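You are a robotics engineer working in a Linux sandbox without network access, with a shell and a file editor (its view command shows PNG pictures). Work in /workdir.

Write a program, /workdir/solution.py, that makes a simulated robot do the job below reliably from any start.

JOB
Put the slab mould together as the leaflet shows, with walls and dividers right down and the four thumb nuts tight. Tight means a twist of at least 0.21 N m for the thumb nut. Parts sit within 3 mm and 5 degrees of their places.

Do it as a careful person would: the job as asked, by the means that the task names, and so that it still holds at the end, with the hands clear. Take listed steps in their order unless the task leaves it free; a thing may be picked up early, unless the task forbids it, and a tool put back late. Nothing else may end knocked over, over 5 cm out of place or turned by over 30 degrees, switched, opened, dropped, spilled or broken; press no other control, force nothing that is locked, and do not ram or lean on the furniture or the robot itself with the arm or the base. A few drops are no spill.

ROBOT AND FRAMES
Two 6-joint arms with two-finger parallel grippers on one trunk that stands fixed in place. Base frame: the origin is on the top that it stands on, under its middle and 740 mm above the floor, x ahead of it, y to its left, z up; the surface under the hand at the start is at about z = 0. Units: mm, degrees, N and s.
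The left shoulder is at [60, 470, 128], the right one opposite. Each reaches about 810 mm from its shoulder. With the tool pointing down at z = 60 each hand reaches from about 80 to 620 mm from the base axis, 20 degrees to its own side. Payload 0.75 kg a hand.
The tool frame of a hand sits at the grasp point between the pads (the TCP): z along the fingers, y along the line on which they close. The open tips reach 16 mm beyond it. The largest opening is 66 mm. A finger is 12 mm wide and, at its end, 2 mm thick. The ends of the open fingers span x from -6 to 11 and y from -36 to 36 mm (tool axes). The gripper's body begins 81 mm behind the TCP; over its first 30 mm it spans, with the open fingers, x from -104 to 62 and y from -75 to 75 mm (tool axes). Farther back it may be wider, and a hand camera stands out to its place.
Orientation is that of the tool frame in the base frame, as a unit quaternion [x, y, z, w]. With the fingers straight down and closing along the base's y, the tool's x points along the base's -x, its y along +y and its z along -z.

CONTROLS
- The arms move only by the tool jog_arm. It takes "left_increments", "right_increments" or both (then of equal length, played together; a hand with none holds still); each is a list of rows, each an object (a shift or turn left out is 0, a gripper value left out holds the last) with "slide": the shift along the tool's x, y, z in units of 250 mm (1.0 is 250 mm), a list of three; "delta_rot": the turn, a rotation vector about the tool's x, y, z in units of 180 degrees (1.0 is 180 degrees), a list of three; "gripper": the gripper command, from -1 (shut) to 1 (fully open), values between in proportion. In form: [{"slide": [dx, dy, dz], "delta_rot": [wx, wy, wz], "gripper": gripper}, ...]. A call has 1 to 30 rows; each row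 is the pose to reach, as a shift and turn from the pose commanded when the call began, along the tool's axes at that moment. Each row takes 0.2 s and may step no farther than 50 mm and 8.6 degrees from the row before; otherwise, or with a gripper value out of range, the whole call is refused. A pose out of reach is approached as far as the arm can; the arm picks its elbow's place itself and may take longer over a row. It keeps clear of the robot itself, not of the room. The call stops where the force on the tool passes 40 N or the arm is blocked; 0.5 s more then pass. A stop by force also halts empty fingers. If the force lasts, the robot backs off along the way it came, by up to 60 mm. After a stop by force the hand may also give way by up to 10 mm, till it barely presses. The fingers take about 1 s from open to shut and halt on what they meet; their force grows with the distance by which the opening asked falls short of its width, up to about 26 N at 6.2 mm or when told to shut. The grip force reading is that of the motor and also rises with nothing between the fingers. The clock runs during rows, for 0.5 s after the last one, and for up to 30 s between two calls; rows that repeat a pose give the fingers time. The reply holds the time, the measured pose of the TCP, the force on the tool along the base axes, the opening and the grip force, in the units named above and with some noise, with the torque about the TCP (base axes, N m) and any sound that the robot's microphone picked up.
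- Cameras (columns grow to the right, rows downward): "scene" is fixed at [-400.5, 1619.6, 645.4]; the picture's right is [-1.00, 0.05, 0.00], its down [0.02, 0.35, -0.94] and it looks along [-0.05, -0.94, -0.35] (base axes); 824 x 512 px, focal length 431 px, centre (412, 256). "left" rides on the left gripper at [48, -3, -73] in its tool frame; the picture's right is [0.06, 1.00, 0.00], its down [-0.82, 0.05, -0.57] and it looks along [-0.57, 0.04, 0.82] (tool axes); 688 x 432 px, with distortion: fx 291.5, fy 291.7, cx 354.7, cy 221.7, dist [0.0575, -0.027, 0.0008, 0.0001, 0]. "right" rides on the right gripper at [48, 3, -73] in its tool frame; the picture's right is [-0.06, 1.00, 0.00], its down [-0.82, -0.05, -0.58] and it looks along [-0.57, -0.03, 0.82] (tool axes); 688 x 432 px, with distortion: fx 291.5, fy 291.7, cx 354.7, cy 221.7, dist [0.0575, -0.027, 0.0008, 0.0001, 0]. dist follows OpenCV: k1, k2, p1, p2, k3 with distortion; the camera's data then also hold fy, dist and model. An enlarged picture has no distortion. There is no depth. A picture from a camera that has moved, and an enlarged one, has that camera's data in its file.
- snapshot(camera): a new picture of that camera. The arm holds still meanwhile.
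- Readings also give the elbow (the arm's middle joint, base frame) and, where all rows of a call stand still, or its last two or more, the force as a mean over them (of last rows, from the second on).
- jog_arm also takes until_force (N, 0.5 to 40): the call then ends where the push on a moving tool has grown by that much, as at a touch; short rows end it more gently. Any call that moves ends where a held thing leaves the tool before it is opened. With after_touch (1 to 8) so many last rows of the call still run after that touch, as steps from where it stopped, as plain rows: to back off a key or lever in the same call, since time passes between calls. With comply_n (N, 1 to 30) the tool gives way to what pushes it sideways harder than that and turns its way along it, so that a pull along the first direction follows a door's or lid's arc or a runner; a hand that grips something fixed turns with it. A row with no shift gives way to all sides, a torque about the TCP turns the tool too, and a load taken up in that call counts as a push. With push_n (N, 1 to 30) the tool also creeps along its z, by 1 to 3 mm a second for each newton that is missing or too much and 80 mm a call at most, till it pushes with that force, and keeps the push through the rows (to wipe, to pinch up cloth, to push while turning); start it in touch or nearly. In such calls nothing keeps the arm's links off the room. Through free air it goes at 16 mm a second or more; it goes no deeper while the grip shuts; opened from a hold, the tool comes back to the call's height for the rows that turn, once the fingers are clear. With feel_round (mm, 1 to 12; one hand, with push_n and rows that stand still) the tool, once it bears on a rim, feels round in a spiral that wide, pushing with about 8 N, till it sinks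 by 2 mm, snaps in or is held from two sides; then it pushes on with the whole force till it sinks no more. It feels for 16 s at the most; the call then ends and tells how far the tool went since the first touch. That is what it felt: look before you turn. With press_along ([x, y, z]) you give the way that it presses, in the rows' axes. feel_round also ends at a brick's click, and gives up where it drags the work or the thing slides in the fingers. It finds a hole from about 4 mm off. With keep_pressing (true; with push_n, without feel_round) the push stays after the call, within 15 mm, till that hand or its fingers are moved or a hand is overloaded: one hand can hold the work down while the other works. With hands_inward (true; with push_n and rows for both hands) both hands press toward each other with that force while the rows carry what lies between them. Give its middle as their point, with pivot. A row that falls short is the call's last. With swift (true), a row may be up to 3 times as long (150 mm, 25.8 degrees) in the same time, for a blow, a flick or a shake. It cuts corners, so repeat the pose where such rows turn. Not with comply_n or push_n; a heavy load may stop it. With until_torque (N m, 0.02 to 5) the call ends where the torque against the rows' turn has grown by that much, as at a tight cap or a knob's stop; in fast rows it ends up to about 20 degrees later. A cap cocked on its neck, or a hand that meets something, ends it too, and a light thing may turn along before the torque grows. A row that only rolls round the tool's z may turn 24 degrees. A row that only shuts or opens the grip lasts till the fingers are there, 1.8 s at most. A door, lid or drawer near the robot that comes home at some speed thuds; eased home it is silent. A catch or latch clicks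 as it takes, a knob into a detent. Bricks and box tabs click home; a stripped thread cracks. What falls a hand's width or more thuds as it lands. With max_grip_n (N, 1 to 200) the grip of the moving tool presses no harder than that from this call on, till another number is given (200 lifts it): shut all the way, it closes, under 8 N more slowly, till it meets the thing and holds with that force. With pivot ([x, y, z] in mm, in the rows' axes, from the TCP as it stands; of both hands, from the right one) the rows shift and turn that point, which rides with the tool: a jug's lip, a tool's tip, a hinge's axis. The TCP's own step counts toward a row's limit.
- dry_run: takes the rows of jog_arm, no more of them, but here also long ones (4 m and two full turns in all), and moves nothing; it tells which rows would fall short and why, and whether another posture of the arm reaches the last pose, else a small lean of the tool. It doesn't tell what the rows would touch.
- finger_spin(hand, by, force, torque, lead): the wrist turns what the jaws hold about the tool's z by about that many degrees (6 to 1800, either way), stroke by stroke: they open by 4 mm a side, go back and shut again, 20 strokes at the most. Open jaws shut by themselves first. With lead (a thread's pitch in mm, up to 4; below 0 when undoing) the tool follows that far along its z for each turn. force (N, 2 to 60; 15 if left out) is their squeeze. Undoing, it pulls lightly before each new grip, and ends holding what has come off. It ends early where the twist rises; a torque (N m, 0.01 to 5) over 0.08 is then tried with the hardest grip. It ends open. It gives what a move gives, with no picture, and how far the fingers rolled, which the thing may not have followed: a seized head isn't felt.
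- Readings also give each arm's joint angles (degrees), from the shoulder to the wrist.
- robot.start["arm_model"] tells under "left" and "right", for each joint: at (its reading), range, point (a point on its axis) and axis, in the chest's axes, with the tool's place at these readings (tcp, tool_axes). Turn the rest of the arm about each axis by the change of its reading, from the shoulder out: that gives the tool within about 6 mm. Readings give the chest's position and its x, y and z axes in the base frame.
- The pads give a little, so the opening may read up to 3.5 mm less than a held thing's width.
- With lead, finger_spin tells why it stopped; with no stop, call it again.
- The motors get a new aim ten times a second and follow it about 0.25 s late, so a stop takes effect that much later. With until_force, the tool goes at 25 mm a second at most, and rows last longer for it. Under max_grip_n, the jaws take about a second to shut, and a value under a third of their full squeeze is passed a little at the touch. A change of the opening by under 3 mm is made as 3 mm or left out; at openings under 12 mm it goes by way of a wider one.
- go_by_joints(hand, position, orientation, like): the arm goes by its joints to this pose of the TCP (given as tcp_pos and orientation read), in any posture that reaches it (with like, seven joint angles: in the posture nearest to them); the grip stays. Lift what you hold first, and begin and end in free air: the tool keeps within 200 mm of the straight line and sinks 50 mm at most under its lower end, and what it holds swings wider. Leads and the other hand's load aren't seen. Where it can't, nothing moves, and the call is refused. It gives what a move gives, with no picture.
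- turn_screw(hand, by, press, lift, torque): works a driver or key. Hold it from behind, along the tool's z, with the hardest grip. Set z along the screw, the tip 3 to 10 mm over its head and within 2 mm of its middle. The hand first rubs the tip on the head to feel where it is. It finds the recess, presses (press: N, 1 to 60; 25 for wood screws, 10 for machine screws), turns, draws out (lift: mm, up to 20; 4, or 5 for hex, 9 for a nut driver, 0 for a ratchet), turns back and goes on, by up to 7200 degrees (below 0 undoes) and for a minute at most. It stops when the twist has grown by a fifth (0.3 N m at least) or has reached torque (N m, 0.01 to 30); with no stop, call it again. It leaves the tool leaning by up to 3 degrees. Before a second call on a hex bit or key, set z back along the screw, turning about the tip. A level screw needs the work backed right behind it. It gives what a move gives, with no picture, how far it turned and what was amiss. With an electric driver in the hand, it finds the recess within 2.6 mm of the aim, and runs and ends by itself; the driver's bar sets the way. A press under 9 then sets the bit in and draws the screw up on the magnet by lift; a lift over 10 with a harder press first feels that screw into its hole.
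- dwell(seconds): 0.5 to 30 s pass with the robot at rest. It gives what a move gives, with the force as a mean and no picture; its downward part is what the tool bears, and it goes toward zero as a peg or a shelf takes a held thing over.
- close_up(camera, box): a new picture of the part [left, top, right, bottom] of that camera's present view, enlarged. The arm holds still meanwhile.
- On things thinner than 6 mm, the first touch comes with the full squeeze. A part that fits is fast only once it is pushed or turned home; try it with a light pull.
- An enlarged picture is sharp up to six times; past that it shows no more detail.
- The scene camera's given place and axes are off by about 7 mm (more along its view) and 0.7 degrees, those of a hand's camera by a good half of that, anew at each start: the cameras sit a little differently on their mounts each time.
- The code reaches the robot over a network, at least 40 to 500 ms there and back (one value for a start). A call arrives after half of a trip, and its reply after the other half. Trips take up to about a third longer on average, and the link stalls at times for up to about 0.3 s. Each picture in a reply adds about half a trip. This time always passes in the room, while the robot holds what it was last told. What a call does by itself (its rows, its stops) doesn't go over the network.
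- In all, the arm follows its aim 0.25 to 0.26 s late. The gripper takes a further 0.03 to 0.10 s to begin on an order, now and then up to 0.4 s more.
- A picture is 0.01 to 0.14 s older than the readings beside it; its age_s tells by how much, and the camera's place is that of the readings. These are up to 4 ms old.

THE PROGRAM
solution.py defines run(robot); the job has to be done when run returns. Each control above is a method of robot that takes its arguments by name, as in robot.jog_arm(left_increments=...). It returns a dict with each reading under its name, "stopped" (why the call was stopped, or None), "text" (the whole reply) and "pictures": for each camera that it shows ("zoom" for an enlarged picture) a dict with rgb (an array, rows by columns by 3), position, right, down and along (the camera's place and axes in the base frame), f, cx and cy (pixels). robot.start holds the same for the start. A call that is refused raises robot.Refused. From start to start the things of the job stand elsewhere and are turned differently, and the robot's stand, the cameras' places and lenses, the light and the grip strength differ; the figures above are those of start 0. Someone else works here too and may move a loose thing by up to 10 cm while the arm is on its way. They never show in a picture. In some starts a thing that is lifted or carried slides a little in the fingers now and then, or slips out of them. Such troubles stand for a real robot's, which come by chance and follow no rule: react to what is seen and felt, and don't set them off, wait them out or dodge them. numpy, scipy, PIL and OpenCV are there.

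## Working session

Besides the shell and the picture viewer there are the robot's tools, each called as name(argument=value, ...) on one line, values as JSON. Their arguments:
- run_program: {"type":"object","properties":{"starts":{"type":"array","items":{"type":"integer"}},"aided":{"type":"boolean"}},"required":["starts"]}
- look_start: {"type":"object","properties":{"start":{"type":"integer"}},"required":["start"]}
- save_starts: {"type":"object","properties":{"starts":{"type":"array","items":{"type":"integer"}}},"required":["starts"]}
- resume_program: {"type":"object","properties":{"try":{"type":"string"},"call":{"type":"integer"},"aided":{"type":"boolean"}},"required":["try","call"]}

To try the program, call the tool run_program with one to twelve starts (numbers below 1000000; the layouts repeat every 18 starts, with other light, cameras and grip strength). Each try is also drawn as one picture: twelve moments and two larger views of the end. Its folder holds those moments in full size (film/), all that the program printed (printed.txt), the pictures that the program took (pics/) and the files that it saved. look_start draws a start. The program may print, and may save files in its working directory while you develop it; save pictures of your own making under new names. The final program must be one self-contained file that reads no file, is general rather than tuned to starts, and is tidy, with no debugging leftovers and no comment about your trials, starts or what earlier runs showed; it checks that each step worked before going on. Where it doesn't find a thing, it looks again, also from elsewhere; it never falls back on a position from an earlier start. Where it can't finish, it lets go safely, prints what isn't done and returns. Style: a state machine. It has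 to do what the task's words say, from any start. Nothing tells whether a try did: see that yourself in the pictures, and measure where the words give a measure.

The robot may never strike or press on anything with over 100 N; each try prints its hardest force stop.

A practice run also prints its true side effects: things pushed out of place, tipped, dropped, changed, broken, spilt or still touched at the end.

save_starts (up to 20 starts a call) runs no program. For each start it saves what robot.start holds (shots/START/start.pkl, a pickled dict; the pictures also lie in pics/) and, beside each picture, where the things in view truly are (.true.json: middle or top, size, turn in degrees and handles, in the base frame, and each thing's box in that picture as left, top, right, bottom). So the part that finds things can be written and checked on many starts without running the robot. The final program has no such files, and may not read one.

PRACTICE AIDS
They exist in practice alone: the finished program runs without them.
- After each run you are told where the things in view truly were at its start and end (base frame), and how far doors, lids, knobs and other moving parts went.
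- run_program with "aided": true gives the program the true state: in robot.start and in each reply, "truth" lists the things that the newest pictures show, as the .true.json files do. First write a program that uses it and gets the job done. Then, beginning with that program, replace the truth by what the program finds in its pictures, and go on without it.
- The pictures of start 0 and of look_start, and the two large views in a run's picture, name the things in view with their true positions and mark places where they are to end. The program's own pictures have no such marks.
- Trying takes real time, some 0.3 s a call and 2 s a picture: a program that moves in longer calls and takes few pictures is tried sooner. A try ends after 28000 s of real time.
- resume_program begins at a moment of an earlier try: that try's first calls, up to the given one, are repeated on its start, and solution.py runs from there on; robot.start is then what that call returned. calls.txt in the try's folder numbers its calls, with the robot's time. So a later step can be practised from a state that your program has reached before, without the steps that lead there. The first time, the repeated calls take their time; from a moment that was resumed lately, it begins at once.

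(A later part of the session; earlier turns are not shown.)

```bash
cd /workdir; cat src/c_vision.py
```

```text
# ---------------------------------------------------------------------------- pictures

class View:
    """A picture with its lens and the pose of its camera."""

    def __init__(self, picture, frame):
        self.pose = frame
        self.image = cv2.GaussianBlur(np.asarray(picture["rgb"], np.float32), (0, 0), 0.6)
        self.size = np.array(self.image.shape[1::-1])
        self.focal = np.array([picture["f"], picture.get("fy", picture["f"])], float)
        self.centre = np.array([picture["cx"], picture["cy"]], float) - 0.5
        self.lens = np.array(picture.get("dist", np.zeros(5)), float)
        self.blind = np.zeros(self.image.shape[:2], np.uint8)

    def project(self, points):
        local = (np.atleast_2d(points) - self.pose[:3, 3]) @ self.pose[:3, :3]
        x, y = (local[:, :2] / np.maximum(local[:, 2:], 1.0)).T
        k1, k2, p1, p2, k3 = self.lens
        r2 = np.minimum(x * x + y * y, 2.5)
        gain = 1 + r2 * (k1 + r2 * (k2 + r2 * k3)) + 2 * (p1 * y + p2 * x) * (r2 < 2.5)
        return np.c_[x * gain + p2 * r2, y * gain + p1 * r2] * self.focal + self.centre

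    def rays(self, pixels):
        plain = ((np.atleast_2d(pixels) - self.centre) / self.focal)[:, None]
        plain = cv2.undistortPoints(plain, np.eye(3), self.lens)[:, 0]
        return unit(np.c_[plain, np.ones(len(plain))] @ self.pose[:3, :3].T)

    def on_level(self, pixels, height):
        rays = self.rays(pixels)
        return self.pose[:3, 3] + rays * (height - self.pose[2, 3]) / np.minimum(rays[:, 2:], -1e-3)

    def shows(self, pixels, margin=3):
        inside = np.all((pixels >= margin) & (pixels < self.size - margin), axis=1)
        u, v = np.clip(pixels, 0, self.size - 1).astype(int).T
        return inside & (self.blind[v, u] == 0)

    def colours(self, pixels):
        return cv2.remap(self.image, pixels.astype(np.float32), None, cv2.INTER_LINEAR,
                         borderMode=cv2.BORDER_REPLICATE)


def hidden(points, eye, bodies):
    """Which points have one of the bodies between them and the eye."""
    result = np.zeros(len(points), bool)
    for body in bodies:
        for shape, place in body.parts:
            back = inv(body.pose @ place)
            start = apply(back, points)
            way = apply(back, eye) - start + 1e-9
            inset = 0.15 + 0.45 * shape.bevel
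            boxes = shape.boxes + np.array([[inset], [-inset]])
            enter, leave = 0.0, 1.0
            for k in range(3):
                a, b = ((boxes[:, side, k, None] - start[:, k]) / way[:, k] for side in (0, 1))
                enter, leave = np.maximum(enter, np.minimum(a, b)), np.minimum(leave, np.maximum(a, b))
            result |= (enter < leave).any(axis=0)
    return result


def contour(view, shape, frame, spacing):
    """Points on the edges of a shape that face the camera, with tangents and spread in pixels."""
    rows = shape.rows
    sight = apply(inv(frame), view.pose[:3, 3]) - rows[:, :3]
    distance = norm(sight, axis=1)
    sight /= distance[:, None]
    scale = view.focal[0] / distance
    across = np.sqrt(np.maximum(1 - np.sum(sight * rows[:, 3:6], axis=1) ** 2, 1e-4))
    stride = 2 ** np.round(np.log2(np.maximum(spacing / (scale * across), 1)))
    facing = np.c_[np.sum(sight * rows[:, 6:9], axis=1), np.sum(sight * rows[:, 9:12], axis=1)]
    keep = (rows[:, 15] % stride == 0) & (facing.max(axis=1) >= 0) & (across > 0.2)
    keep &= (facing.min(axis=1) <= 0) | (np.sum(rows[:, 6:9] * rows[:, 9:12], axis=1) < 0.5)
    rows, sight, facing, scale = rows[keep], sight[keep], facing[keep], (scale / across)[keep]
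    ridge = unit(rows[:, 6:9] + rows[:, 9:12])
    out = unit(np.cross(rows[:, 3:6], sight))
    out[np.sum(out * ridge, axis=1) < 0] *= -1
    crease = facing.min(axis=1) > 0
    out[crease] = ridge[crease]
    slimmest = np.where(facing > 0, facing * rows[:, 12:14], 99).min(axis=1) * scale
    spread = 0.5 + np.where(slimmest < 3.5, 0.5 * slimmest, 0) + crease * (0.2 + 0.4 * rows[:, 14] * scale)
    return apply(frame, rows[:, :3] + out * rows[:, 14:15]), rows[:, 3:6] @ frame[:3, :3].T, spread


class Trace:
    """The visible edges of a body in a view, and the picture's contrast to both sides of them."""

    def __init__(self, view, body, scene, reach, spacing):
        self.view, self.body, self.reach = view, body, reach
        found = [contour(view, shape, body.pose @ place, spacing) for shape, place in body.parts]
        points, tangents, spread = (np.concatenate(column) for column in zip(*found))
        pixels = view.project(points)
        keep = np.flatnonzero(view.shows(pixels))
        keep = keep[~hidden(points[keep], view.pose[:3, 3], scene)]
        self.points, self.pixels, self.spread, self.count = points[keep], pixels[keep], spread[keep], len(keep)
        if not self.count:
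            return
        slopes = np.stack([view.project(self.points + 0.01 * axis) - self.pixels for axis in (X, Y, Z)], 2) * 100
        along = unit(np.einsum("nij,nj->ni", slopes, tangents[keep]))
        self.normals = along[:, ::-1] * (1, -1)
        self.pull = np.einsum("ni,nij->nj", self.normals, slopes)
        line = self.pixels[:, None] + np.arange(-reach - 1, reach + 2)[:, None] * self.normals[:, None]
        strips = [view.colours(line + s * along[:, None]) for s in (-1.5, 0, 1.5)]
        profile = sum(strips) / 3
        across = norm(profile[:, 2:] - profile[:, :-2], axis=2) / 2
        slant = norm(strips[2] - strips[0], axis=2)[:, 1:-1] / 3
        self.contrast = across
        self.strength = np.maximum(across - 1.5 * slant, 0) / np.sqrt(profile[:, 1:-1].mean(axis=2) / 128 + 0.1)

    def jacobian(self, things):
        """How far each point moves across its edge when these bodies or views are nudged."""
        blocks = []
        for thing in things:
            sign = (thing is self.body) - (thing is self.view)
            blocks.append(sign * np.c_[self.pull, np.cross(self.points - thing.pose[:3, 3], self.pull) * DEG])
        return np.hstack(blocks)

    def peaks(self):
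        """Per point and step across the edge: where exactly a contrast peaks, and its worth (0 to 1)."""
        before, here, after = self.contrast[:, :-2], self.contrast[:, 1:-1], self.contrast[:, 2:]
        shift = np.clip((before - after) / np.minimum(2 * (before - 2 * here + after), -1e-6), -0.5, 0.5)
        strength = self.strength[:, 1:-1]
        worth = strength ** 2 / (strength ** 2 + 25) * ((here >= before) & (here > after) & (strength > 2))
        return np.arange(1 - self.reach, self.reach) + shift, worth

    def support(self):
        """The share of the points that have an edge of the picture right beside them."""
        if not self.count:
            return 0.0
        offsets, worth = self.peaks()
        return float(np.mean(((abs(offsets) < 0.6 + self.spread[:, None]) & (worth > 0.25)).any(axis=1)))


def spread_of(frame, shift, turn, about=None):
    """Covariance of a pose that may be shifted, and turned about a point, by these deviations."""
    lever = np.eye(6)
    if about is not None:
        lever[:3, 3:] = np.cross(np.eye(3), frame[:3, 3] - about).T * DEG
    return lever @ np.diag(np.r_[shift * np.ones(3), turn * np.ones(3)] ** 2 + 1e-6) @ lever.T


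class Fit:
    """Moves the free bodies and views ({thing: covariance}) till the edges match the pictures."""

    def __init__(self, views, bodies, free, blockers=()):
        self.views, self.bodies, self.scene = views, bodies, [*bodies, *blockers]
        self.things = list(free)
        self.expected = [thing.pose.copy() for thing in self.things]
        self.prior = np.zeros((6 * len(free), 6 * len(free)))
        for i, covariance in enumerate(free.values()):
            self.prior[6 * i:6 * i + 6, 6 * i:6 * i + 6] = covariance
        self.covariance = self.prior

    def _traces(self, reach, spacing):
        traces = [Trace(view, body, self.scene, reach, spacing) for view in self.views for body in self.bodies
                  if view in self.things or body in self.things]
        return [trace for trace in traces if trace.count]

    def _strayed(self):
        return np.concatenate([difference(t.pose, e) for t, e in zip(self.things, self.expected)])

    def _nudge(self, step):
        for thing, part in zip(self.things, step.reshape(-1, 6)):
            thing.pose = nudged(thing.pose, part)

    def search(self, reach, count=400):
        """Looks for the best match within reach (pixels) with a swarm of guesses that cools down."""
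        reach = int(reach)
        traces = self._traces(reach, 10)
        if not traces:
            return self
        random = np.random.default_rng(reach)
        slopes = np.vstack([trace.jacobian(self.things) for trace in traces])
        worth = np.vstack([trace.peaks()[1] for trace in traces]).astype(np.float32)
        stiffness, strayed = inv(self.prior), self._strayed()
        leverage = np.sum(slopes @ inv(slopes.T @ slopes / 25 + stiffness) * slopes, axis=1) ** 0.5 + 1e-9
        chosen = random.choice(len(slopes), min(len(slopes), 400), replace=False, p=leverage / leverage.sum())
        slopes, worth = slopes[chosen], np.pad(worth[chosen], ((0, 0), (1, 1)))
        steps = np.arange(worth.shape[1])
        first = np.arange(len(slopes)) * len(steps)

        def scatter(pixels):
            shape = np.linalg.cholesky(inv(slopes.T @ slopes / len(slopes) / pixels ** 2 + stiffness))
            return random.normal(size=(count, len(shape))) @ shape.T

        guesses = scatter(reach / 3)
        guesses[0] = 0
        for blur in np.geomspace(max(reach / 6, 1.5), 1.2, 5):
            table = worth.copy()
            for k in range(1, int(2 * blur) + 1):
                faded = worth * np.float32(np.exp(-0.5 * (k / blur) ** 2))
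                np.maximum(table[:, k:], faded[:, :-k], out=table[:, k:])
                np.maximum(table[:, :-k], faded[:, k:], out=table[:, :-k])
            for _ in range(4):
                columns = np.clip(guesses @ slopes.T + reach + 0.5, 0, steps[-1]).astype(int)
                away = guesses + strayed
                score = 80 * table.take(first + columns).mean(axis=1) - 0.5 * np.sum(away @ stiffness * away, axis=1)
                best = guesses[np.argsort(-score)[:count // 10]]
                guesses = np.tile(best, (10, 1)) + scatter(blur / 2) * random.uniform(0.3, 1.3, (count, 1))
                guesses[:len(best)] = best
        self._nudge(best[0])
        return self

    def refine(self, gates=(3.0, 1.5, 1.0)):
        """Least squares on the nearest edges, with a gate (pixels) that narrows."""
        stiffness = inv(self.prior)
        for gate in gates:
            traces = self._traces(int(2 * gate + 3), 6)
            if not traces:
                break
            slopes = np.vstack([trace.jacobian(self.things) for trace in traces])
            offsets, worth = (np.vstack(column) for column in zip(*[trace.peaks() for trace in traces]))
            contrast = np.vstack([trace.contrast[:, 1:-1] for trace in traces])
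            spread = np.concatenate([trace.spread for trace in traces])
            step, strayed, each = np.zeros(len(stiffness)), self._strayed(), np.arange(len(slopes))
            for _ in range(4):
                miss = (offsets - (slopes @ step)[:, None]) / (gate + spread[:, None] - 0.5)
                match = worth * np.exp(-0.5 * miss ** 2)
                pick = (match * np.sqrt(contrast)).argmax(axis=1)
                weighted = slopes.T * (match[each, pick] / (2 * spread) ** 2)
                self.covariance = inv(weighted @ slopes + stiffness)
                step = self.covariance @ (weighted @ offsets[each, pick] - stiffness @ strayed)
            self._nudge(step)
        return self

    def run(self, reach):
        if reach > 16:
            self.search(reach)
        return self.search(min(reach, max(reach / 3, 12))).refine()

    def support(self, body, least=15):
        """The share of the body's visible edges that the pictures confirm."""
        traces = [Trace(view, body, self.scene, 4, 6) for view in self.views]
        return sum(t.support() * t.count for t in traces) / max(sum(t.count for t in traces), least)
```

```bash
cd /workdir; cat src/d_arm.py
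```

```text
# ---------------------------------------------------------------------------- the arms

FULL_OPENING = 66.0
JOINT_PLAY = np.array([0.28, 1.45, 0.95, 0.32, 0.55, 0.38])
PINCH = np.array([2.5, 0.0, 8.0])
HAND_BALLS = np.array([
    (0, 0, -5, 24), (0, 30, -45, 32), (0, -30, -45, 32), (0, 42, -98, 38), (0, -42, -98, 38),
    (45, 0, -88, 27), (-42, 0, -105, 36), (-76, 0, -108, 34), (0, 0, -145, 45), (0, 0, -200, 45)], float)


class Trouble(Exception):
    """A step did not work."""


def turn_y(angle):
    c, s = np.cos(angle * DEG), np.sin(angle * DEG)
    return np.array([[c, 0, s], [0, 1, 0], [-s, 0, c]])


def turn_z(angle):
    c, s = np.cos(angle * DEG), np.sin(angle * DEG)
    return np.array([[c, -s, 0], [s, c, 0], [0, 0, 1]])


class Linkage:
    """An arm's geometry, and the errors by which its hand lies off its joint readings."""

    # Joint offsets, shift of the foot, sag of three joints, shift and tilt of the tool.
    ERROR_SPREAD = np.array([1, .5, .4, 2.5, 1.3, 2.5, 3.5, 3.5, 1.2, .4, .4, .2, .4, .4, .6, .2, .2])

    def __init__(self, model, chest):
        used = [0, 1, 3, 4, 5, 6]
        points = np.array(model["point"])[used]
        self.limits = np.array(model["range"])[used]
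        self.mirror = np.sign(model["axis"][0][2])
        self.shoulder = points[1] + np.round(chest)
        upper = points[2] - points[1]
        self.upper, self.fore = norm(upper), norm(points[4] - points[2])
        self.hand = norm(model["tcp"] - points[4])
        self.crank = angle_between(upper, Z) * np.sign(upper @ np.cross(model["axis"][1], Z)) - model["at"][1]
        self.errors = np.zeros(len(self.ERROR_SPREAD))

    def elbow(self, q):
        return self.shoulder + self.upper * (turn_z(self.mirror * q[0]) @ turn_y(q[1] + self.crank))[:, 2]

    def forward(self, q):
        """The tool pose that the robot reads at these joint angles."""
        fore = turn_z(self.mirror * q[0]) @ turn_y(q[1] + q[2])
        tool = fore @ turn_z(self.mirror * q[3]) @ turn_y(q[4]) @ turn_z(self.mirror * q[5])
        return pose(self.elbow(q) + self.fore * fore[:, 2] + self.hand * tool[:, 2], tool)

    def wrist(self, frame):
        return frame[:3, 3] - self.hand * frame[:3, 2]

    def stretch(self, frame):
        """How far the wrist is from being out of reach."""
        return self.upper + self.fore - norm(self.wrist(frame) - self.shoulder)

    def backward(self, frame):
        way = self.wrist(frame) - self.shoulder
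        cosine = (way @ way - self.upper ** 2 - self.fore ** 2) / (2 * self.upper * self.fore)
        bend = np.arccos(np.clip(cosine, -1, 1))
        lean = angle_between(way, Z) - np.arctan2(self.fore * np.sin(bend), self.upper + self.fore * np.cos(bend)) / DEG
        r = (turn_z(heading(way)) @ turn_y(lean + bend / DEG)).T @ frame[:3, :3]
        return np.array([self.mirror * heading(way), lean - self.crank, bend / DEG + self.crank,
                         self.mirror * heading(r[:, 2]), angle_between(r[:, 2], Z),
                         self.mirror * heading(r[2] * (-1, 1, 0))])

    def _bent(self, q, errors):
        slopes = np.sin(np.array([q[1] + self.crank, q[1] + q[2], q[1] + q[2] + q[4]]) * DEG)
        levers = np.cumsum((slopes * (self.upper, self.fore, self.hand))[::-1])[::-1] / 400
        result = errors[:6].copy()
        result[[1, 2, 4]] += errors[9:12] * levers
        return result

    def true_pose(self, q, errors=None):
        errors = self.errors if errors is None else errors
        tool = pose(errors[12:15], rot([*errors[15:17], 0]))
        return pose(errors[6:9]) @ self.forward(q + self._bent(q, errors)) @ tool

    def joints(self, frame):
        """The joint readings at which the hand truly has this pose."""
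        tool = pose(self.errors[12:15], rot([*self.errors[15:17], 0]))
        q = self.backward(pose(-self.errors[6:9]) @ frame @ inv(tool))
        return q - self._bent(q, self.errors)

    def allows(self, q, margin=4):
        inside = np.all((q > self.limits[:, 0] + margin) & (q < self.limits[:, 1] - margin))
        return inside and q[2] > self.crank + 6 + margin and q[4] > 8 + margin

    def strain(self, frame):
        """0 for a comfortable pose, more near the arm's limits, infinite beyond them."""
        if self.stretch(frame) < 3:
            return np.inf
        q = self.joints(frame)
        if not self.allows(q, 7):
            return np.inf
        excess = [(45 - q[2]) / 8, (35 - q[4]) / 12, (q[4] - 110) / 8, (abs(q[5]) - 150) / 12, (q[2] - 140) / 12]
        return float(np.sum(np.maximum(excess, 0) ** 2))

    def balls(self, frame):
        """Balls (x, y, z, radius) that fill the hand and the forearm."""
        wrist, elbow = self.wrist(frame), self.elbow(self.backward(frame))
        forearm = wrist + np.linspace(0.15, 1, 6)[:, None] * (elbow - wrist)
        return np.vstack([np.c_[apply(frame, HAND_BALLS[:, :3]), HAND_BALLS[:, 3]], np.c_[forearm, np.full(6, 42)]])

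    def route(self, start, goal, extra_turn=0):
        """Poses along a swing round the shoulder, eased in and out."""
        yaw = wrap(heading(goal[:3, 1]) - heading(start[:3, 1])) + extra_turn
        rest = rotvec((turn_z(yaw) @ start[:3, :3]).T @ goal[:3, :3])
        a, b = (self.wrist(frame) - self.shoulder for frame in (start, goal))
        a, b = (np.array([heading(way), norm(way[:2]), way[2]]) for way in (a, b))
        length = max(norm(goal[:3, 3] - start[:3, 3]), norm((b - a) * (8, 1, 1)))
        count = int(max(length / 26, np.hypot(yaw, norm(rest)) / 6)) + 2
        share = np.linspace(0, 1, count + 1)[1:]
        poses = []
        for t in share - 0.05 * np.sin(2 * np.pi * share):
            azimuth, radius, height = a + t * (b - a)
            axes = turn_z(t * yaw) @ start[:3, :3] @ rot(t * rest)
            poses.append(pose(self.shoulder + turn_z(azimuth) @ (radius, 0, height) + self.hand * axes[:, 2], axes))
        return poses


class Arm:
    """One arm: moves to true poses in spite of its joints' friction, and takes pictures."""

    def __init__(self, robot, side):
        self.robot, self.side = robot, side
        self.links = Linkage(robot.start["arm_model"][side], robot.start["chest position"])
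        self.take(robot.start)
        self.aim = self.q.copy()
        self.rest_lag = np.zeros(6)
        picture = robot.start["pictures"][side]
        axes = np.array([picture["right"], picture["down"], picture["along"]]).T
        self.eye = inv(self.links.forward(self.q)) @ pose(picture["position"], rot(rotvec(axes)))
        self.lens = View(picture, self.eye)
        self.load = None

    def take(self, reply):
        side = self.side
        self.q = self.links.backward(pose(reply[side + "_tcp_pos"], quat_matrix(reply[side + "_orientation"])))
        self.force = np.array(reply[side + "_contact_force"])
        self.torque = np.array(reply[side + "_wrist_torque"])
        self.opening = reply[side + "_gripper_width"]

    @property
    def pose(self):
        return self.links.true_pose(self.q)

    def resume(self, reply):
        """Takes over after the robot has changed the commanded pose by itself."""
        self.take(reply)
        self.rest_lag = np.array([0, -0.3, 0, 0, 0, 0.0])
        self.aim = self.q + self.rest_lag

    def play(self, aims, opening=None, **options):
        """Commands these joint angles row by row; tells whether all rows were played."""
        while len(aims):
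            start = inv(self.links.forward(self.aim))
            rows, last = [], np.eye(4)
            while len(aims) and len(rows) < 30:
                reached, relative = aims[0], start @ self.links.forward(aims[0])
                step = inv(last) @ relative
                excess = max(norm(step[:3, 3]) / 46, norm(rotvec(step)) / 8.3)
                if excess > 1:
                    reached = self.aim + (reached - self.aim) / (int(excess) + 1.5)
                    relative = start @ self.links.forward(reached)
                else:
                    aims = aims[1:]
                rows.append({"slide": (relative[:3, 3] / 250).tolist(), "delta_rot": (rotvec(relative) / 180).tolist()})
                if opening is not None:
                    rows[-1]["gripper"] = 2 * min(opening / FULL_OPENING, 1) - 1
                self.aim, last = reached, relative
                if norm(rotvec(relative)) > 160:
                    break
            reply = self.robot.jog_arm(**{self.side + "_increments": rows}, **options)
            self.take(reply)
            if reply["stopped"] or "out of reach" in reply["text"]:
                print(f"{self.side} hand stopped:", reply["stopped"] or "it fell short")
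                self.resume(reply)
                return False
        return True

    def follow(self, poses, opening=None, free=True, **options):
        """Moves through true poses; each joint's aim leads by what its friction holds it back."""
        path = np.array([self.q] + [self.links.joints(frame) for frame in poses])
        lag, anchor, aims = self.aim - self.q, self.q.copy(), []
        way = np.zeros(6)
        for q in path[1:]:
            turning = abs(q - anchor) > 0.04
            way = np.where(turning, np.sign(q - anchor), way)
            anchor = np.where(turning, q, anchor)
            aims.append(q + np.where(way == 0, lag, self.rest_lag + way * JOINT_PLAY / 2))
        before = self.q
        if not self.play(aims, opening, **options):
            return False
        if free:
            lag = self.aim - self.q
            sliding = (way != 0) & (abs(self.q - before) > 0.1)
            self.rest_lag = np.where(sliding, lag - way * JOINT_PLAY / 2, self.rest_lag)
            self.rest_lag = np.clip(self.rest_lag, lag - 0.7 * JOINT_PLAY, lag + 0.7 * JOINT_PLAY)
        return True

    def line(self, *goals, step=12.0, opening=None, free=True, **options):
        """Straight moves through the goals."""
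        start, poses = self.pose, []
        for goal in goals:
            if not self.links.allows(self.links.joints(goal), 1):
                raise Trouble(f"a pose is out of the {self.side} arm's reach")
            way = difference(goal, start)
            count = int(max(norm(way[:3]) / step, norm(way[3:]) / min(step / 2, 6))) + 1
            poses += [nudged(start, way * (i + 1) / count) for i in range(count)]
            start = goal
        return self.follow(poses, opening, free, **options)

    def swung(self, shift, yaw, point):
        """The hand's pose when the wrist alone shifts a point sideways and turns it about the vertical."""
        frame = self.pose
        wrist = self.links.wrist(frame)
        lever = point - wrist
        miss = np.asarray(shift)[:2] - np.cross(Z * yaw * DEG, lever)[:2]
        turn = rot([-miss[1] / lever[2] / DEG, miss[0] / lever[2] / DEG, yaw])
        return pose(wrist - turn @ wrist, turn) @ frame

    def settle(self, goal, tolerance=0.5, tries=3):
        """Takes up what is left of the way to the goal: sideways by the wrist, which sticks least."""
        for _ in range(tries):
            way = difference(goal, self.pose)
            if abs(way[2]) > 1 + tolerance or norm(way[:2]) > 2.5 or norm(way[3:5]) > 1:
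                self.line(goal, step=4)
            elif norm(way[:2]) > tolerance or abs(way[5]) > tolerance:
                self.line(self.swung(way[:2], way[5], self.pose[:3, 3]), step=4)
            else:
                break

    def grip(self, opening):
        self.play([self.aim, self.aim], opening)

    def rest(self, seconds):
        self.take(self.robot.dwell(seconds=seconds))

    def finger_cover(self, view):
        """The part of one of this hand's pictures that its own fingers cover."""
        cover = np.zeros_like(view.blind)
        corners = [(-27, 7, -55), *FINGER[1:4], (18, 22, -32), (24, 24, -44), (24, 60, -44), (10, 60, -70)]
        for side in (1, -1):
            points = np.array([(x, side * (self.opening / 2 + y), z) for x, y, z in corners])
            cv2.fillPoly(cover, [view.project(apply(view.pose @ inv(self.eye), points)).astype(np.int32)], 1)
        return cv2.dilate(cover, np.ones((9, 9), np.uint8))

    def look(self, points=None, most=5.0):
        """A picture, enlarged to hold just these points if any are given."""
        box = None
        if points is not None:
            self.lens.pose = self.pose @ self.eye
            pixels = self.lens.project(points)
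            low, high, size = np.maximum(pixels.min(0), 0), np.minimum(pixels.max(0), self.lens.size), self.lens.size
            zoom = min(most, *(size / np.maximum(high - low + 16, 1)))
            if zoom > 1.15:
                corner = np.clip((low + high - size / zoom) / 2, 0, size - size / zoom)
                box = [int(v) for v in (*corner, *(corner + size / zoom))]
        reply = self.robot.close_up(camera=self.side, box=box) if box else self.robot.snapshot(camera=self.side)
        view = View(next(iter(reply["pictures"].values())), self.pose @ self.eye)
        view.blind = self.finger_cover(view)
        return view

    def viewpoint(self, target, yaw, elevation, distance, off_axis=20):
        """The pose from which the camera sees the target that far from its axis, clear of the fingers."""
        sight = self.eye[:3, :3] @ rot(X * off_axis) @ Z
        axes = hand_axes(yaw, 90 - elevation - angle_between(sight, Z))
        return pose(target - axes @ (distance * sight + self.eye[:3, 3]), axes)

    def blocker(self):
        """The hand as something that hides things from the other camera."""
        shape = Shape("hand", (1, 1, 1))
        half = self.opening / 2
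        for side in (1, -1):
            for x0, x1, wide, z0, z1 in ((-7, 12, 8, 17, 2), (-15, 16, 17, 2, -20), (-27, 24, 32, -20, -81)):
                shape.box((x0, side * (half - 1), z0), (x1, side * (half + wide), z1))
        shape.box((-104, -75, -81), (62, 75, -240))
        return Body(self.pose, shape)
```

```bash
cd /workdir; cat src/e_survey.py; cat dev/dv.py; cat dev/t_survey.py
```

```text
# ---------------------------------------------------------------------------- finding things

STAND_TOP = 12.0
STAND_SLOTS = dict(zip(PLATES, (-44.0, 7.0, 51.0, 91.0)))


def flattened(frame, height=0.0):
    return flat_pose(frame[0, 3], frame[1, 3], height, heading(frame[:3, 0]))


def stand_body(frame):
    body = Body(frame)
    body.parts = [(shape, pose((0, y, STAND_TOP + shape.size[2] / 2))) for shape, y in STAND_SLOTS.items()]
    return body


def best_place(views, probes, centre, span, yaws, step=10.0):
    """The pose on the table (with its score) at which marks on a thing meet the colours they expect.

    Each probe is a function of the picture, points at which it should be high and as many at
    which it should be low.
    """
    maps = [[cv2.GaussianBlur(feature(view.image), (0, 0), 2.5) for feature, _, _ in probes] for view in views]
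    grid = np.arange(-span, span + 1, step)
    shifts = np.array([(centre[0] + x, centre[1] + y, 0) for x in grid for y in grid])
    best = (-np.inf, None)
    for yaw in yaws:
        score = np.zeros(len(shifts))
        for view, view_maps in zip(views, maps):
            for feature_map, (_, high, low) in zip(view_maps, probes):
                pixels = view.project((shifts[:, None] + np.vstack([high, low]) @ turn_z(yaw).T).reshape(-1, 3))
                u, v = np.clip(pixels, 0, view.size - 1).astype(int).T
                values = np.where(view.shows(pixels), feature_map[v, u], np.nan).reshape(len(shifts), 2, -1)
                score += np.nan_to_num(np.tanh(values[:, 0] - values[:, 1])).mean(axis=1)
        if score.max() > best[0]:
            best = (score.max(), flat_pose(*shifts[score.argmax()], yaw))
    return best[0] / len(views) / len(probes), best[1]


def greenness(image):
    return np.clip(8 * (image[..., 1] - image[..., ::2].max(axis=2)) / (image[..., 1] + 20), 0, 2)


def orangeness(image):
    return np.clip(8 * ((image[..., 0] - image[..., 2]) / (image[..., 0] + 20) - 0.45), 0, 2)


def paleness(image):
    return 3 * np.log((image[..., 0] + 8) / (image[..., 2] + 8)).clip(-1, -0.05) + np.log(image[..., 0] + 8)


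def plate_probe(feature, shape, y):
    """Marks on the upper edge of a plate in a stand, and next to it."""
    half, top = shape.size[0] / 2, STAND_TOP + shape.size[2]
    along = np.linspace(10 - half, half - 10, 6)
    high = [(x, y, top - 6) for x in (*along, *along)] + [(s * (half - 8), y, top - 6) for s in (1, -1, 1, -1)]
    low = [(x, y + side, top + 14) for side in (-22, 22) for x in along]
    low += [(s * (half + beyond), y, top - 6) for beyond in (10, 20) for s in (1, -1)]
    return feature, np.array(high), np.array(low)


def base_probe():
    """Marks just inside and outside the edge of the base."""
    marks = [((x, s * 95), (0, s)) for x in np.linspace(-120, 120, 7) for s in (1, -1)]
    marks += [((s * 140, y), (s, 0)) for y in np.linspace(-75, 75, 5) for s in (1, -1)]
    edge, out = (np.array(column, float) for column in zip(*marks))
    level = np.full(len(edge), FLOOR)
    return paleness, np.c_[edge - 11 * out, level], np.c_[edge + 14 * out, level]


STAND_PROBES = [plate_probe(greenness, LONG_DIVIDER, STAND_SLOTS[LONG_DIVIDER]),
                plate_probe(orangeness, SHORT_DIVIDER, STAND_SLOTS[SHORT_DIVIDER])]


def calibrate_eye(arm, views):
    """Finds where the camera sits on its hand from the outlines of the open fingers."""
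    fingers, found = Body(np.eye(4), finger_shape(FULL_OPENING)), []
    for view in views:
        frame, blind = view.pose, view.blind
        view.pose, view.blind = arm.eye, np.zeros_like(blind)
        fit = Fit([view], [fingers], {view: spread_of(arm.eye, 4, 0.4)}).run(54)
        found.append((fit.support(fingers), difference(view.pose, arm.eye)))
        view.pose, view.blind = frame, blind
    best = max(support for support, _ in found)
    arm.eye = nudged(arm.eye, np.median([step for support, step in found if support > best - 0.06], axis=0))
    return best > 0.75


class Sighting:
    """One picture of one body: where the camera was in the body's frame, and how surely."""

    def __init__(self, arm, view, body):
        self.arm, self.q, self.view, self.body = arm, arm.q.copy(), view, body

    def match(self, shift, turn, reach):
        view, body = self.view, self.body
        view.pose = self.arm.links.true_pose(self.q) @ self.arm.eye
        fit = Fit([view], [body], {view: spread_of(view.pose, shift, turn)}).run(reach).run(14)
        self.support = fit.support(body, least=60)
        self.camera = inv(body.pose) @ view.pose
        floor = np.diag([0.35, 0.35, 0.35, 0.1, 0.1, 0.1]) ** 2
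        self.weights = np.linalg.cholesky(inv(2 * fit.covariance + floor)).T

    def miss(self, errors, frame):
        return self.weights @ difference(self.arm.links.true_pose(self.q, errors) @ self.arm.eye, frame @ self.camera)


def calibrate(sightings):
    """Finds the arms' errors and the bodies' places on the table that explain the sightings best."""
    sightings = [s for s in sightings if s.support > 0.55]
    arms, bodies = (list(dict.fromkeys(getattr(s, key) for s in sightings)) for key in ("arm", "body"))
    if not sightings:
        return
    size = len(Linkage.ERROR_SPREAD)
    stiffness = np.concatenate([Linkage.ERROR_SPREAD ** -2] * len(arms) + [np.full(3, 1e-6)] * len(bodies))
    values = np.concatenate([arm.links.errors for arm in arms] +
                            [(*body.pose[:2, 3], heading(body.pose[:3, 0])) for body in bodies])
    for round_ in range(6):
        matrix, vector = np.diag(stiffness), -stiffness * values
        for sighting in sightings:
            own = np.r_[size * arms.index(sighting.arm) + np.arange(size),
                        size * len(arms) + 3 * bodies.index(sighting.body) + np.arange(3)]
            trials = values[own] + np.vstack([np.zeros(len(own)), 0.01 * np.eye(len(own))])
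            misses = np.array([sighting.miss(v[:size], flat_pose(v[-3], v[-2], 0, v[-1])) for v in trials])
            slopes = (misses[1:] - misses[0]) * 100
            sighting.error = norm(misses[0])
            trust = 1 / (1 + (sighting.error / 4) ** 2) if round_ else 1
            matrix[np.ix_(own, own)] += trust * slopes @ slopes.T
            vector[own] -= trust * slopes @ misses[0]
        values = values + np.linalg.solve(matrix, vector)
    for i, arm in enumerate(arms):
        arm.links.errors = values[size * i:size * (i + 1)]
    for body, (x, y, yaw) in zip(bodies, values[size * len(arms):].reshape(-1, 3)):
        body.pose = flat_pose(x, y, 0, yaw)
import os
os.environ['OPENBLAS_NUM_THREADS']='1'
import glob,pickle,time,sys
for _f in sorted(glob.glob('/workdir/src/*.py')): exec(compile(open(_f).read(),_f,'exec'))
np.set_printoptions(suppress=True,linewidth=200,precision=2)
def campose(p):
    U,_,V=np.linalg.svd(np.array([p['right'],p['down'],p['along']]).T);return pose(p['position'],U@V)
def draw(view,bodies,scene=None,scale=1,flip=True):
    im=np.clip(view.image[...,::-1],0,255).astype(np.uint8).copy()
    im[view.blind>0]=im[view.blind>0]//2+np.array([50,0,50],np.uint8)
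    im=cv2.resize(im,None,fx=scale,fy=scale,interpolation=cv2.INTER_CUBIC)
    for b in bodies:
        t=Trace(view,b,scene or bodies,4,5)
        if not t.count: continue
        o,w=t.peaks();ok=((abs(o)<0.6+t.spread[:,None])&(w>0.25)).any(1)
        for p,k in zip(t.pixels,ok): cv2.circle(im,tuple(((p+.5)*scale*16-8).astype(int)),14,(0,255,255) if k else (0,0,255),-1,cv2.LINE_AA,4)
    return im[::-1,::-1].copy() if flip else im
def sheet(ims,out,cols=2,w=None,labels=None):
    if w: ims=[cv2.resize(i,(w,int(i.shape[0]*w/i.shape[1])),interpolation=cv2.INTER_AREA) for i in ims]
    h=max(i.shape[0] for i in ims);w=max(i.shape[1] for i in ims)
    M=np.zeros(((len(ims)+cols-1)//cols*h,cols*w,3),np.uint8)
    for k,i in enumerate(ims):
        i=i.copy()
        if labels: cv2.putText(i,str(labels[k]),(3,14),0,0.5,(0,255,0),1)
        M[k//cols*h:k//cols*h+i.shape[0],k%cols*w:k%cols*w+i.shape[1]]=i
    cv2.imwrite(out,M)
SH={s.name:s for s in PLATES}
def truth_bodies(tr):
    out={}
    for o in tr:
        c=o['centre']
        if o['name']=='mould base': out['base']=Body(flat_pose(c[0],c[1],0,o['yaw']),BASE)
    for sg,h in((1,'left'),(-1,'right')):
        ps=[o for o in tr if o['name'] in SH and o['centre'][1]*sg>0]
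        if not ps: continue
        a=[o for o in ps if o['name']=='side wall'][0]
        b=Body(flat_pose(*a['centre'][:2],0,a['yaw']))
        b.parts=[(s,pose((0,y,12+s.size[2]/2))) for s,y in zip(PLATES,(0,51,95,135))];out[h]=b
    return out
exec(open('/workdir/dev/dv.py').read())
for s in (2,5,6,15):
    d=pickle.load(open(f'runs/004_start{s}/log.pkl','rb'));B=truth_bodies(d['start']['truth'])
    class Rb: start=d['start']
    t=time.time();S=[];base=None
    for h in('left','right'):
        A=Arm(Rb,h);ls=[l for l in d['log'] if l['kind']=='pic' and l['h']==h and l['tag'] in('stand','base')]
        assert abs(A.q-np.array(d['start'][h+'_joint angles'])[[0,1,3,4,5,6]]).max()<.4,(A.q,d['start'][h+'_joint angles'])
        vs=[View(l['pic'],np.eye(4)) for l in ls];ok=calibrate_eye(A,vs[:1]+vs[4:6])
        for v,l in zip(vs,ls): v.pose=l['read']@A.eye;v.blind=A.finger_cover(v)
        sc,T=best_place(vs[:1],STAND_PROBES,(300,330 if h=='left' else -250),160,np.arange(-32,33,4)+(180 if h=='left' else 0));stand=stand_body(T)
        print(s,h,ok,'stand',round(sc,2),difference(T,B[h].pose@pose((0,44,0)))[[0,1,5]],end=' ')
        sc,T=best_place(vs[4:6],[base_probe()],(270,30),150,np.arange(0,180,5));print('base',round(sc,2),difference(T,B['base'].pose)[[0,1,5]])
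        base=base or Body(T,BASE)
        for v,l in zip(vs,ls):
            A.q=A.links.backward(l['read']);S.append(Sighting(A,v,stand if l['tag']=='stand' else base));S[-1].match(12,4,60)
    calibrate(S);print(np.array([x.support for x in S]))
    for x in S:x.match(3,1,16)
    calibrate(S);print(np.array([x.support for x in S]),'\n',np.round([x.error for x in S],1),difference(base.pose,B['base'].pose),difference(stand.pose,B[h].pose@pose((0,44,0))),round(time.time()-t,1))
```

View /workdir/start0/pics/000_scene.png

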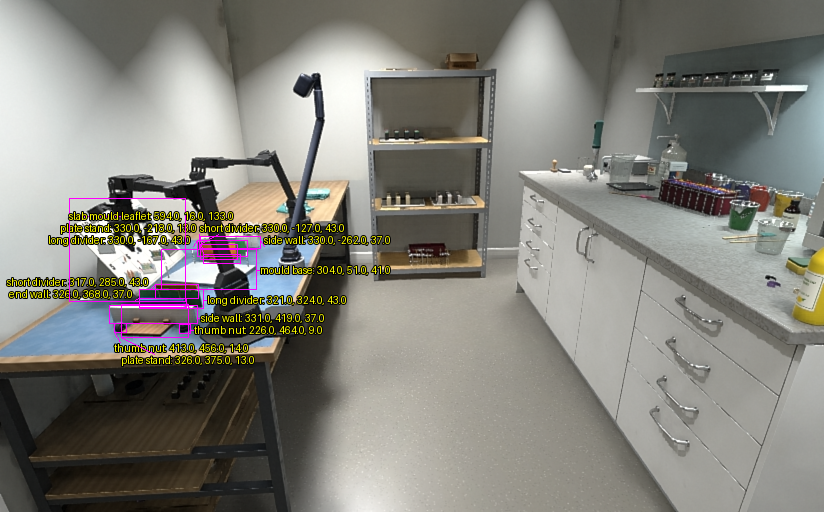

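```bash
cd /workdir; cat dev/plib.py | head -80; cat tab.py; python3 - <<'E'
import json,glob
for s in range(18):
    fs=sorted(glob.glob(f'shots/{s}/pics/*.true.json'))
    seen={}
    for f in fs:
        d=json.load(open(f))
        things=d if isinstance(d,list) else d.get('things',d)
        for o in things: seen[(o['name'],tuple(o.get('centre',o.get('top',[0]))))]=o
    if s==0:
        for o in seen.values(): print(o)
E
```

```text
import numpy as np, pickle, time
from scipy.spatial.transform import Rotation as Rot
np.set_printoptions(suppress=True,linewidth=200,precision=2)
DOWN=np.array([[-1.,0,0],[0,1,0],[0,0,-1]])
def rot(v): return Rot.from_rotvec(np.asarray(v,float),degrees=True).as_matrix()
def rvec(R): return Rot.from_matrix(R[:3,:3]).as_rotvec(degrees=True)
def pose(p=(0,0,0),R=None):
    T=np.eye(4);T[:3,3]=p
    if R is not None:T[:3,:3]=R
    return T
inv=np.linalg.inv
def ori(yaw=0,pitch=0,roll=0): return rot([0,0,yaw])@rot([0,-pitch,0])@rot([roll,0,0])@DOWN
class Arm:
    def __init__(s,robot,h,log):
        s.r=robot;s.h=h;s.log=log
        m=robot.start['arm_model'][h];k=[0,1,3,4,5,6]
        c=np.array([0,0,128.])
        s.q0=np.array(m['at'])[k];s.lim=np.array(m['range'])[k];s.pt=np.array(m['point'])[k]+c;s.ax=np.array(m['axis'])[k]
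        s.ax/=np.linalg.norm(s.ax,axis=1)[:,None]
        s.T0=pose(np.array(m['tcp'])+c,Rot.from_matrix(np.array(m['tool_axes']).T).as_matrix())
        s.take(robot.start);s.cmd=s.read.copy()
        p=robot.start['pictures'][h]
        s.eye=inv(s.read)@pose(p['position'],np.array([p['right'],p['down'],p['along']]).T)
    def take(s,r):
        s.read=pose(r[s.h+'_tcp_pos'],Rot.from_quat(r[s.h+'_orientation']).as_matrix());s.q=np.array(r[s.h+'_joint angles'])[[0,1,3,4,5,6]]
        s.F=np.array(r[s.h+'_contact_force']);s.M=np.array(r[s.h+'_wrist_torque']);s.w=r[s.h+'_gripper_width']
    def fk(s,q):
        T=np.eye(4);J=np.zeros((6,6));P=[]
        for i in range(6):
            a=T[:3,:3]@s.ax[i];P.append(T[:3,:3]@s.pt[i]+T[:3,3]);J[3:,i]=a
            R=rot(s.ax[i]*(q[i]-s.q0[i]));T=T@pose(s.pt[i]-R@s.pt[i],R)
        T=T@s.T0
        for i in range(6):J[:3,i]=np.cross(J[3:,i],T[:3,3]-P[i])*np.pi/180
        return T,J
    def ik(s,T,q=None):
        q=(s.q if q is None else q).copy()
        for _ in range(100):
            A,J=s.fk(q);e=np.r_[T[:3,3]-A[:3,3],rvec(T[:3,:3]@A[:3,:3].T)]
            if np.abs(e).max()<1e-4:return q
            d=np.linalg.solve(J.T@J+1e-4*np.eye(6),J.T@e);d*=min(1,15/np.abs(d).max());q=q+d
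            q[5]=(q[5]+180)%360-180
            q[:5]=np.clip(q[:5],s.lim[:5,0]+[0,0,14,0,0],s.lim[:5,1])
        return None
    def play(s,Ts,grip=None,**k):
        for i in range(0,len(Ts),30):
            rows=[]
            for T in Ts[i:i+30]:
                D=inv(s.cmd)@T;row=dict(slide=(D[:3,3]/250).tolist(),delta_rot=(rvec(D)/180).tolist())
                if grip is not None:row['gripper']=grip
                rows.append(row)
            r=s.r.jog_arm(**{s.h+'_increments':rows},**k);s.cmd=T.copy();s.take(r)
            if r['stopped'] or 'reach' in r['text']:print('!!',r['stopped'],[l for l in r['text'].split('\n') if 'reach' in l])
            s.log.append(dict(kind='move',h=s.h,cmd=s.cmd.copy(),read=s.read.copy(),q=s.q,F=s.F,M=s.M,w=s.w,t=r['clock']))
        return r
    def go(s,T,grip=None):
        qa=s.ik(s.cmd);qb=s.ik(T,qa)
        if qb is None or abs(qb[5])>174:print('unreachable',T[:3,3]);return None
        n=1
        while True:
            Ts=[s.cmd]+[s.fk(qa+(qb-qa)*i/n)[0] for i in range(1,n+1)]
            D=[inv(a)@b for a,b in zip(Ts,Ts[1:])]
            if max(np.linalg.norm(d[:3,3]) for d in D)<35 and max(np.linalg.norm(rvec(d)) for d in D)<8:break
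            n+=1
        return s.play(Ts[1:],grip)
    def line(s,T,step=15,grip=None,**k):
        D=inv(s.cmd)@T;n=int(max(np.linalg.norm(D[:3,3])/step,np.linalg.norm(rvec(D))/8))+1
        return s.play([s.cmd@pose(D[:3,3]*i/n,rot(rvec(D)*i/n)) for i in range(1,n+1)],grip,**k)
    def look(s,target,yaw,pitch,dist,row=110):
        R=ori(yaw,pitch);d=R@s.eye[:3,:3]@np.array([0,(row-221)/291,1]);d/=np.linalg.norm(d)
        return s.go(pose(np.array(target)-d*dist-R@s.eye[:3,3],R))
    def snap(s,box=None,tag=''):
        r=s.r.snapshot(camera=s.h) if box is None else s.r.close_up(camera=s.h,box=[int(b) for b in box])
        p=list(r['pictures'].values())[0]
        s.log.append(dict(kind='pic',h=s.h,pic=p,read=s.read.copy(),q=s.q,w=s.w,box=box,tag=tag,truth=r.get('truth'),F=s.F,M=s.M))
        return p
    def zoom(s,u,v,z,tag=''):
        w,h=688/z,432/z;l=np.clip(u-w/2,0,688-w);t=np.clip(v-h/2,0,432-h)
        return s.snap([l,t,l+w,t+h],tag)
import json,pickle
for s in range(3,18):
    seen={}
    for c in ('scene','left','right'):
        for o in json.load(open(f'shots/{s}/pics/000_{c}.true.json'))['things']:
            seen[(o['name'],tuple(o.get('centre',[0])))]=o
    st=pickle.load(open(f'shots/{s}/start.pkl','rb'))
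    print('== start',s, st['left_tcp_pos'], st['right_tcp_pos'], st['pictures']['scene']['position'], st['chest position'])
    out=[]
    for o in seen.values():
        n=''.join(w[0] for w in o['name'].split())
        if n in('ew','ld'): continue
        out.append(f"{n}{[int(v) for v in o['centre']]}y{o.get('yaw','-')}"+(f"t{o['tilt']}" if o.get('tilt') else ''))
    print(' '.join(out).replace(', ',',').replace('.0',''))
{'name': 'mould base', 'centre': [304.0, 51.0, 41.0], 'size': [280.0, 190.0, 82.0], 'yaw': 166.0, 'tilt': 0, 'foot_top_z': [0.0, 82.0], 'box': [161, 249, 256, 289]}
{'name': 'side wall', 'centre': [331.0, 419.0, 37.0], 'size': [256.0, 16.0, 50.0], 'yaw': 174.0, 'tilt': 0, 'foot_top_z': [12.0, 62.0], 'box': [109, 305, 197, 323]}
{'name': 'end wall', 'centre': [326.0, 368.0, 37.0], 'size': [142.0, 12.0, 50.0], 'yaw': 174.0, 'tilt': 0, 'foot_top_z': [12.0, 62.0], 'box': [139, 298, 186, 307]}
{'name': 'long divider', 'centre': [321.0, 324.0, 43.0], 'size': [202.0, 4.0, 62.0], 'yaw': 174.0, 'tilt': 0, 'foot_top_z': [12.0, 74.0], 'box': [139, 289, 203, 308]}
{'name': 'short divider', 'centre': [317.0, 285.0, 43.0], 'size': [142.0, 4.0, 62.0], 'yaw': 174.0, 'tilt': 0, 'foot_top_z': [12.0, 74.0], 'box': [155, 284, 198, 298]}
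{'name': 'side wall', 'centre': [330.0, -262.0, 37.0], 'size': [256.0, 16.0, 50.0], 'yaw': 0.0, 'tilt': 0, 'foot_top_z': [12.0, 62.0], 'box': [199, 236, 260, 248]}
{'name': 'end wall', 'centre': [330.0, -211.0, 37.0], 'size': [142.0, 12.0, 50.0], 'yaw': 0.0, 'tilt': 0, 'foot_top_z': [12.0, 62.0]}
{'name': 'long divider', 'centre': [330.0, -167.0, 43.0], 'size': [202.0, 4.0, 62.0], 'yaw': 0.0, 'tilt': 0, 'foot_top_z': [12.0, 74.0], 'box': [197, 240, 247, 256]}
{'name': 'short divider', 'centre': [330.0, -127.0, 43.0], 'size': [142.0, 4.0, 62.0], 'yaw': 0.0, 'tilt': 0, 'foot_top_z': [12.0, 74.0], 'box': [200, 244, 237, 259]}
{'name': 'thumb nut', 'centre': [226.0, 464.0, 9.0], 'size': [28.0, 28.0, 18.0], 'yaw': 49.0, 'tilt': 180, 'foot_top_z': [0.0, 18.0], 'box': [179, 324, 190, 333]}
{'name': 'thumb nut', 'centre': [296.0, -316.0, 21.0], 'size': [28.0, 28.0, 18.0], 'yaw': 90.0, 'tilt': 0, 'foot_top_z': [12.0, 30.0]}
{'name': 'thumb nut', 'centre': [413.0, 456.0, 14.0], 'size': [28.0, 28.0, 18.0], 'yaw': 82.0, 'tilt': 90, 'foot_top_z': [-4.0, 31.0], 'box': [114, 323, 126, 332]}
{'name': 'thumb nut', 'centre': [360.0, -330.0, 21.0], 'size': [28.0, 28.0, 18.0], 'yaw': -160.0, 'tilt': 0, 'foot_top_z': [12.0, 30.0]}
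{'name': 'plate stand', 'centre': [330.0, -218.0, 13.0], 'size': [230.0, 120.0, 26.0], 'yaw': -90.0, 'tilt': 0, 'foot_top_z': [0.0, 26.0], 'box': [203, 254, 240, 263]}
{'name': 'plate stand', 'centre': [326.0, 375.0, 13.0], 'size': [230.0, 120.0, 26.0], 'yaw': -96.0, 'tilt': 0, 'foot_top_z': [0.0, 26.0], 'box': [121, 304, 188, 337]}
{'name': 'slab mould leaflet', 'centre': [594.0, 16.0, 133.0], 'size': [420.0, 193.0, 265.0], 'yaw': -88.0, 'tilt': 0, 'foot_top_z': [0.0, 265.0], 'box': [69, 198, 185, 301]}
```

```bash
cd /workdir; cat > dev/layouts.py <<'E'
import json,pickle
def layout(s):
    seen={}
    for c in ('scene','left','right'):
        for o in json.load(open(f'/workdir/shots/{s}/pics/000_{c}.true.json'))['things']:
            seen[(o['name'],tuple(o.get('centre',[0])))]=o
    return list(seen.values())
if __name__=='__main__':
  for s in range(18):
    out=[]
    for o in sorted(layout(s),key=lambda o:o['name']):
        n=''.join(w[0] for w in o['name'].split())
        if n in('ew','ld','sd','sw'): continue
        out.append(f"{n}{[int(v) for v in o['centre'][:3 if n=='tn' else 2]]}y{o.get('yaw','-')}"+(f"t{o['tilt']}" if o.get('tilt') else ''))
    print(s,' '.join(out).replace(', ',',').replace('.0',''))
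E
python3 dev/layouts.py; ls runs runs/003_start0 runs/004_start2; ls v | head -50
```

```text
0 mb[304,51]y166 ps[330,-218]y-90 ps[326,375]y-96 sml[594,16]y-88 tn[226,464,9]y49t180 tn[296,-316,21]y90 tn[413,456,14]y82t90 tn[360,-330,21]y-160
1 mb[291,17]y-28 ps[330,308]y-90 ps[334,-275]y-94 sml[592,57]y-90 tn[272,399,21]y146 tn[283,-385,21]y12 tn[364,406,21]y90 tn[361,-375,21]y86
2 mb[248,-26]y-173 ps[283,-281]y-90 ps[270,287]y-101 sml[542,-32]y-89 tn[249,-379,21]y90 tn[322,377,21]y79 tn[330,-378,21]y67
3 fc[261,-507]y- mb[220,65]y-85 ps[281,347]y-88 ps[274,-222]y-87 sml[520,136]y-95 tn[199,466,14]y-110t90 tn[282,448,21]y-151
4 mb[288,29]y-165 ps[330,-268]y-90 ps[334,306]y-93 sml[589,32]y-90 tn[315,439,14]y164t90 tn[296,-366,21]y90 tn[373,403,21]y87 tn[369,-382,21]y-172
5 mb[295,24]y149 ps[346,314]y-93 ps[332,-265]y-93 sml[578,102]y-90 tn[332,445,14]y-4t90 tn[316,-363,21]y158 tn[385,410,21]y87
6 mb[275,30]y-166 ps[333,-275]y-96 ps[325,315]y-105 sml[587,3]y-88 tn[317,419,21]y75 tn[287,-435,9]y144t180 tn[374,437,14]y164t90 tn[356,-376,21]y84
7 mb[250,19]y16 ps[280,-268]y-90 ps[250,293]y-83 sml[531,68]y-89 tn[244,375,21]y-156 tn[262,-371,21]y66 tn[312,412,14]y-83t90 tn[314,-366,21]y90
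8 mb[276,23]y-163 ps[330,-268]y-90 ps[307,301]y-103 sml[595,-28]y-90 tn[272,415,21]y78 tn[372,379,21]y-45 tn[383,-373,21]y92
9 mb[292,-19]y-1 ps[328,-256]y-94 ps[318,308]y-92 sml[588,-7]y-90 tn[279,397,21]y-33 tn[287,-351,21]y86 tn[439,434,9]y168t180 tn[364,-348,21]y-2
10 mb[314,116]y-99 ps[330,-168]y-90 ps[324,416]y-100 sml[593,213]y-90 tn[307,518,21]y80 tn[252,-269,14]y93t90 tn[375,523,21]y-20 tn[375,-279,21]y-92
11 mb[226,-1]y17 ps[270,307]y-98 ps[286,-273]y-80 sml[546,15]y-85 tn[304,429,13]y0t59 tn[270,-375,21]y100 tn[362,404,14]y82t90 tn[337,-363,21]y100
12 mb[255,-28]y-174 ps[334,295]y-89 ps[330,-268]y-90 sml[596,54]y-89 tn[318,377,21]y-93 tn[296,-366,21]y90 tn[367,394,21]y91 tn[333,-441,9]y106t180
13 mb[308,13]y-94 ps[335,-273]y-91 ps[324,298]y-94 sml[575,21]y-83 tn[300,442,14]y-179t90 tn[223,-368,9]y164t180 tn[365,394,21]y86 tn[368,-371,21]y89
14 mb[221,13]y-16 ps[280,-250]y-87 ps[277,291]y-87 sml[519,-9]y-94 tn[231,378,21]y20 tn[167,-388,9]y-142t180 tn[305,391,21]y93 tn[356,-359,13]y27t53
15 mb[254,18]y-100 ps[330,-268]y-90 ps[334,313]y-91 sml[575,69]y-92 tn[294,438,14]y20t66 tn[370,410,21]y89 tn[403,-403,14]y-99t90
16 mb[224,17]y-177 ps[274,306]y-84 ps[281,-269]y-94 sml[524,-66]y-91 tn[240,411,21]y145 tn[296,422,21]y-143 tn[332,-353,21]y171
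17 mb[277,62]y157 ps[330,-218]y-90 ps[299,365]y-91 sml[574,17]y-93 tn[296,464,21]y-114 tn[293,-303,21]y-46 tn[349,493,13]y-13t50 tn[402,-302,11]y80t18
runs:
002_start0
003_start0
004_start15
004_start2
004_start5
004_start6
005_start12
005_start16
005_start2
005_start9

runs/003_start0:
calls.txt
film.png
log.pkl
printed.txt
solution.py

runs/004_start2:
calls.txt
film.png
log.pkl
printed.txt
solution.py
a.png
b.png
```

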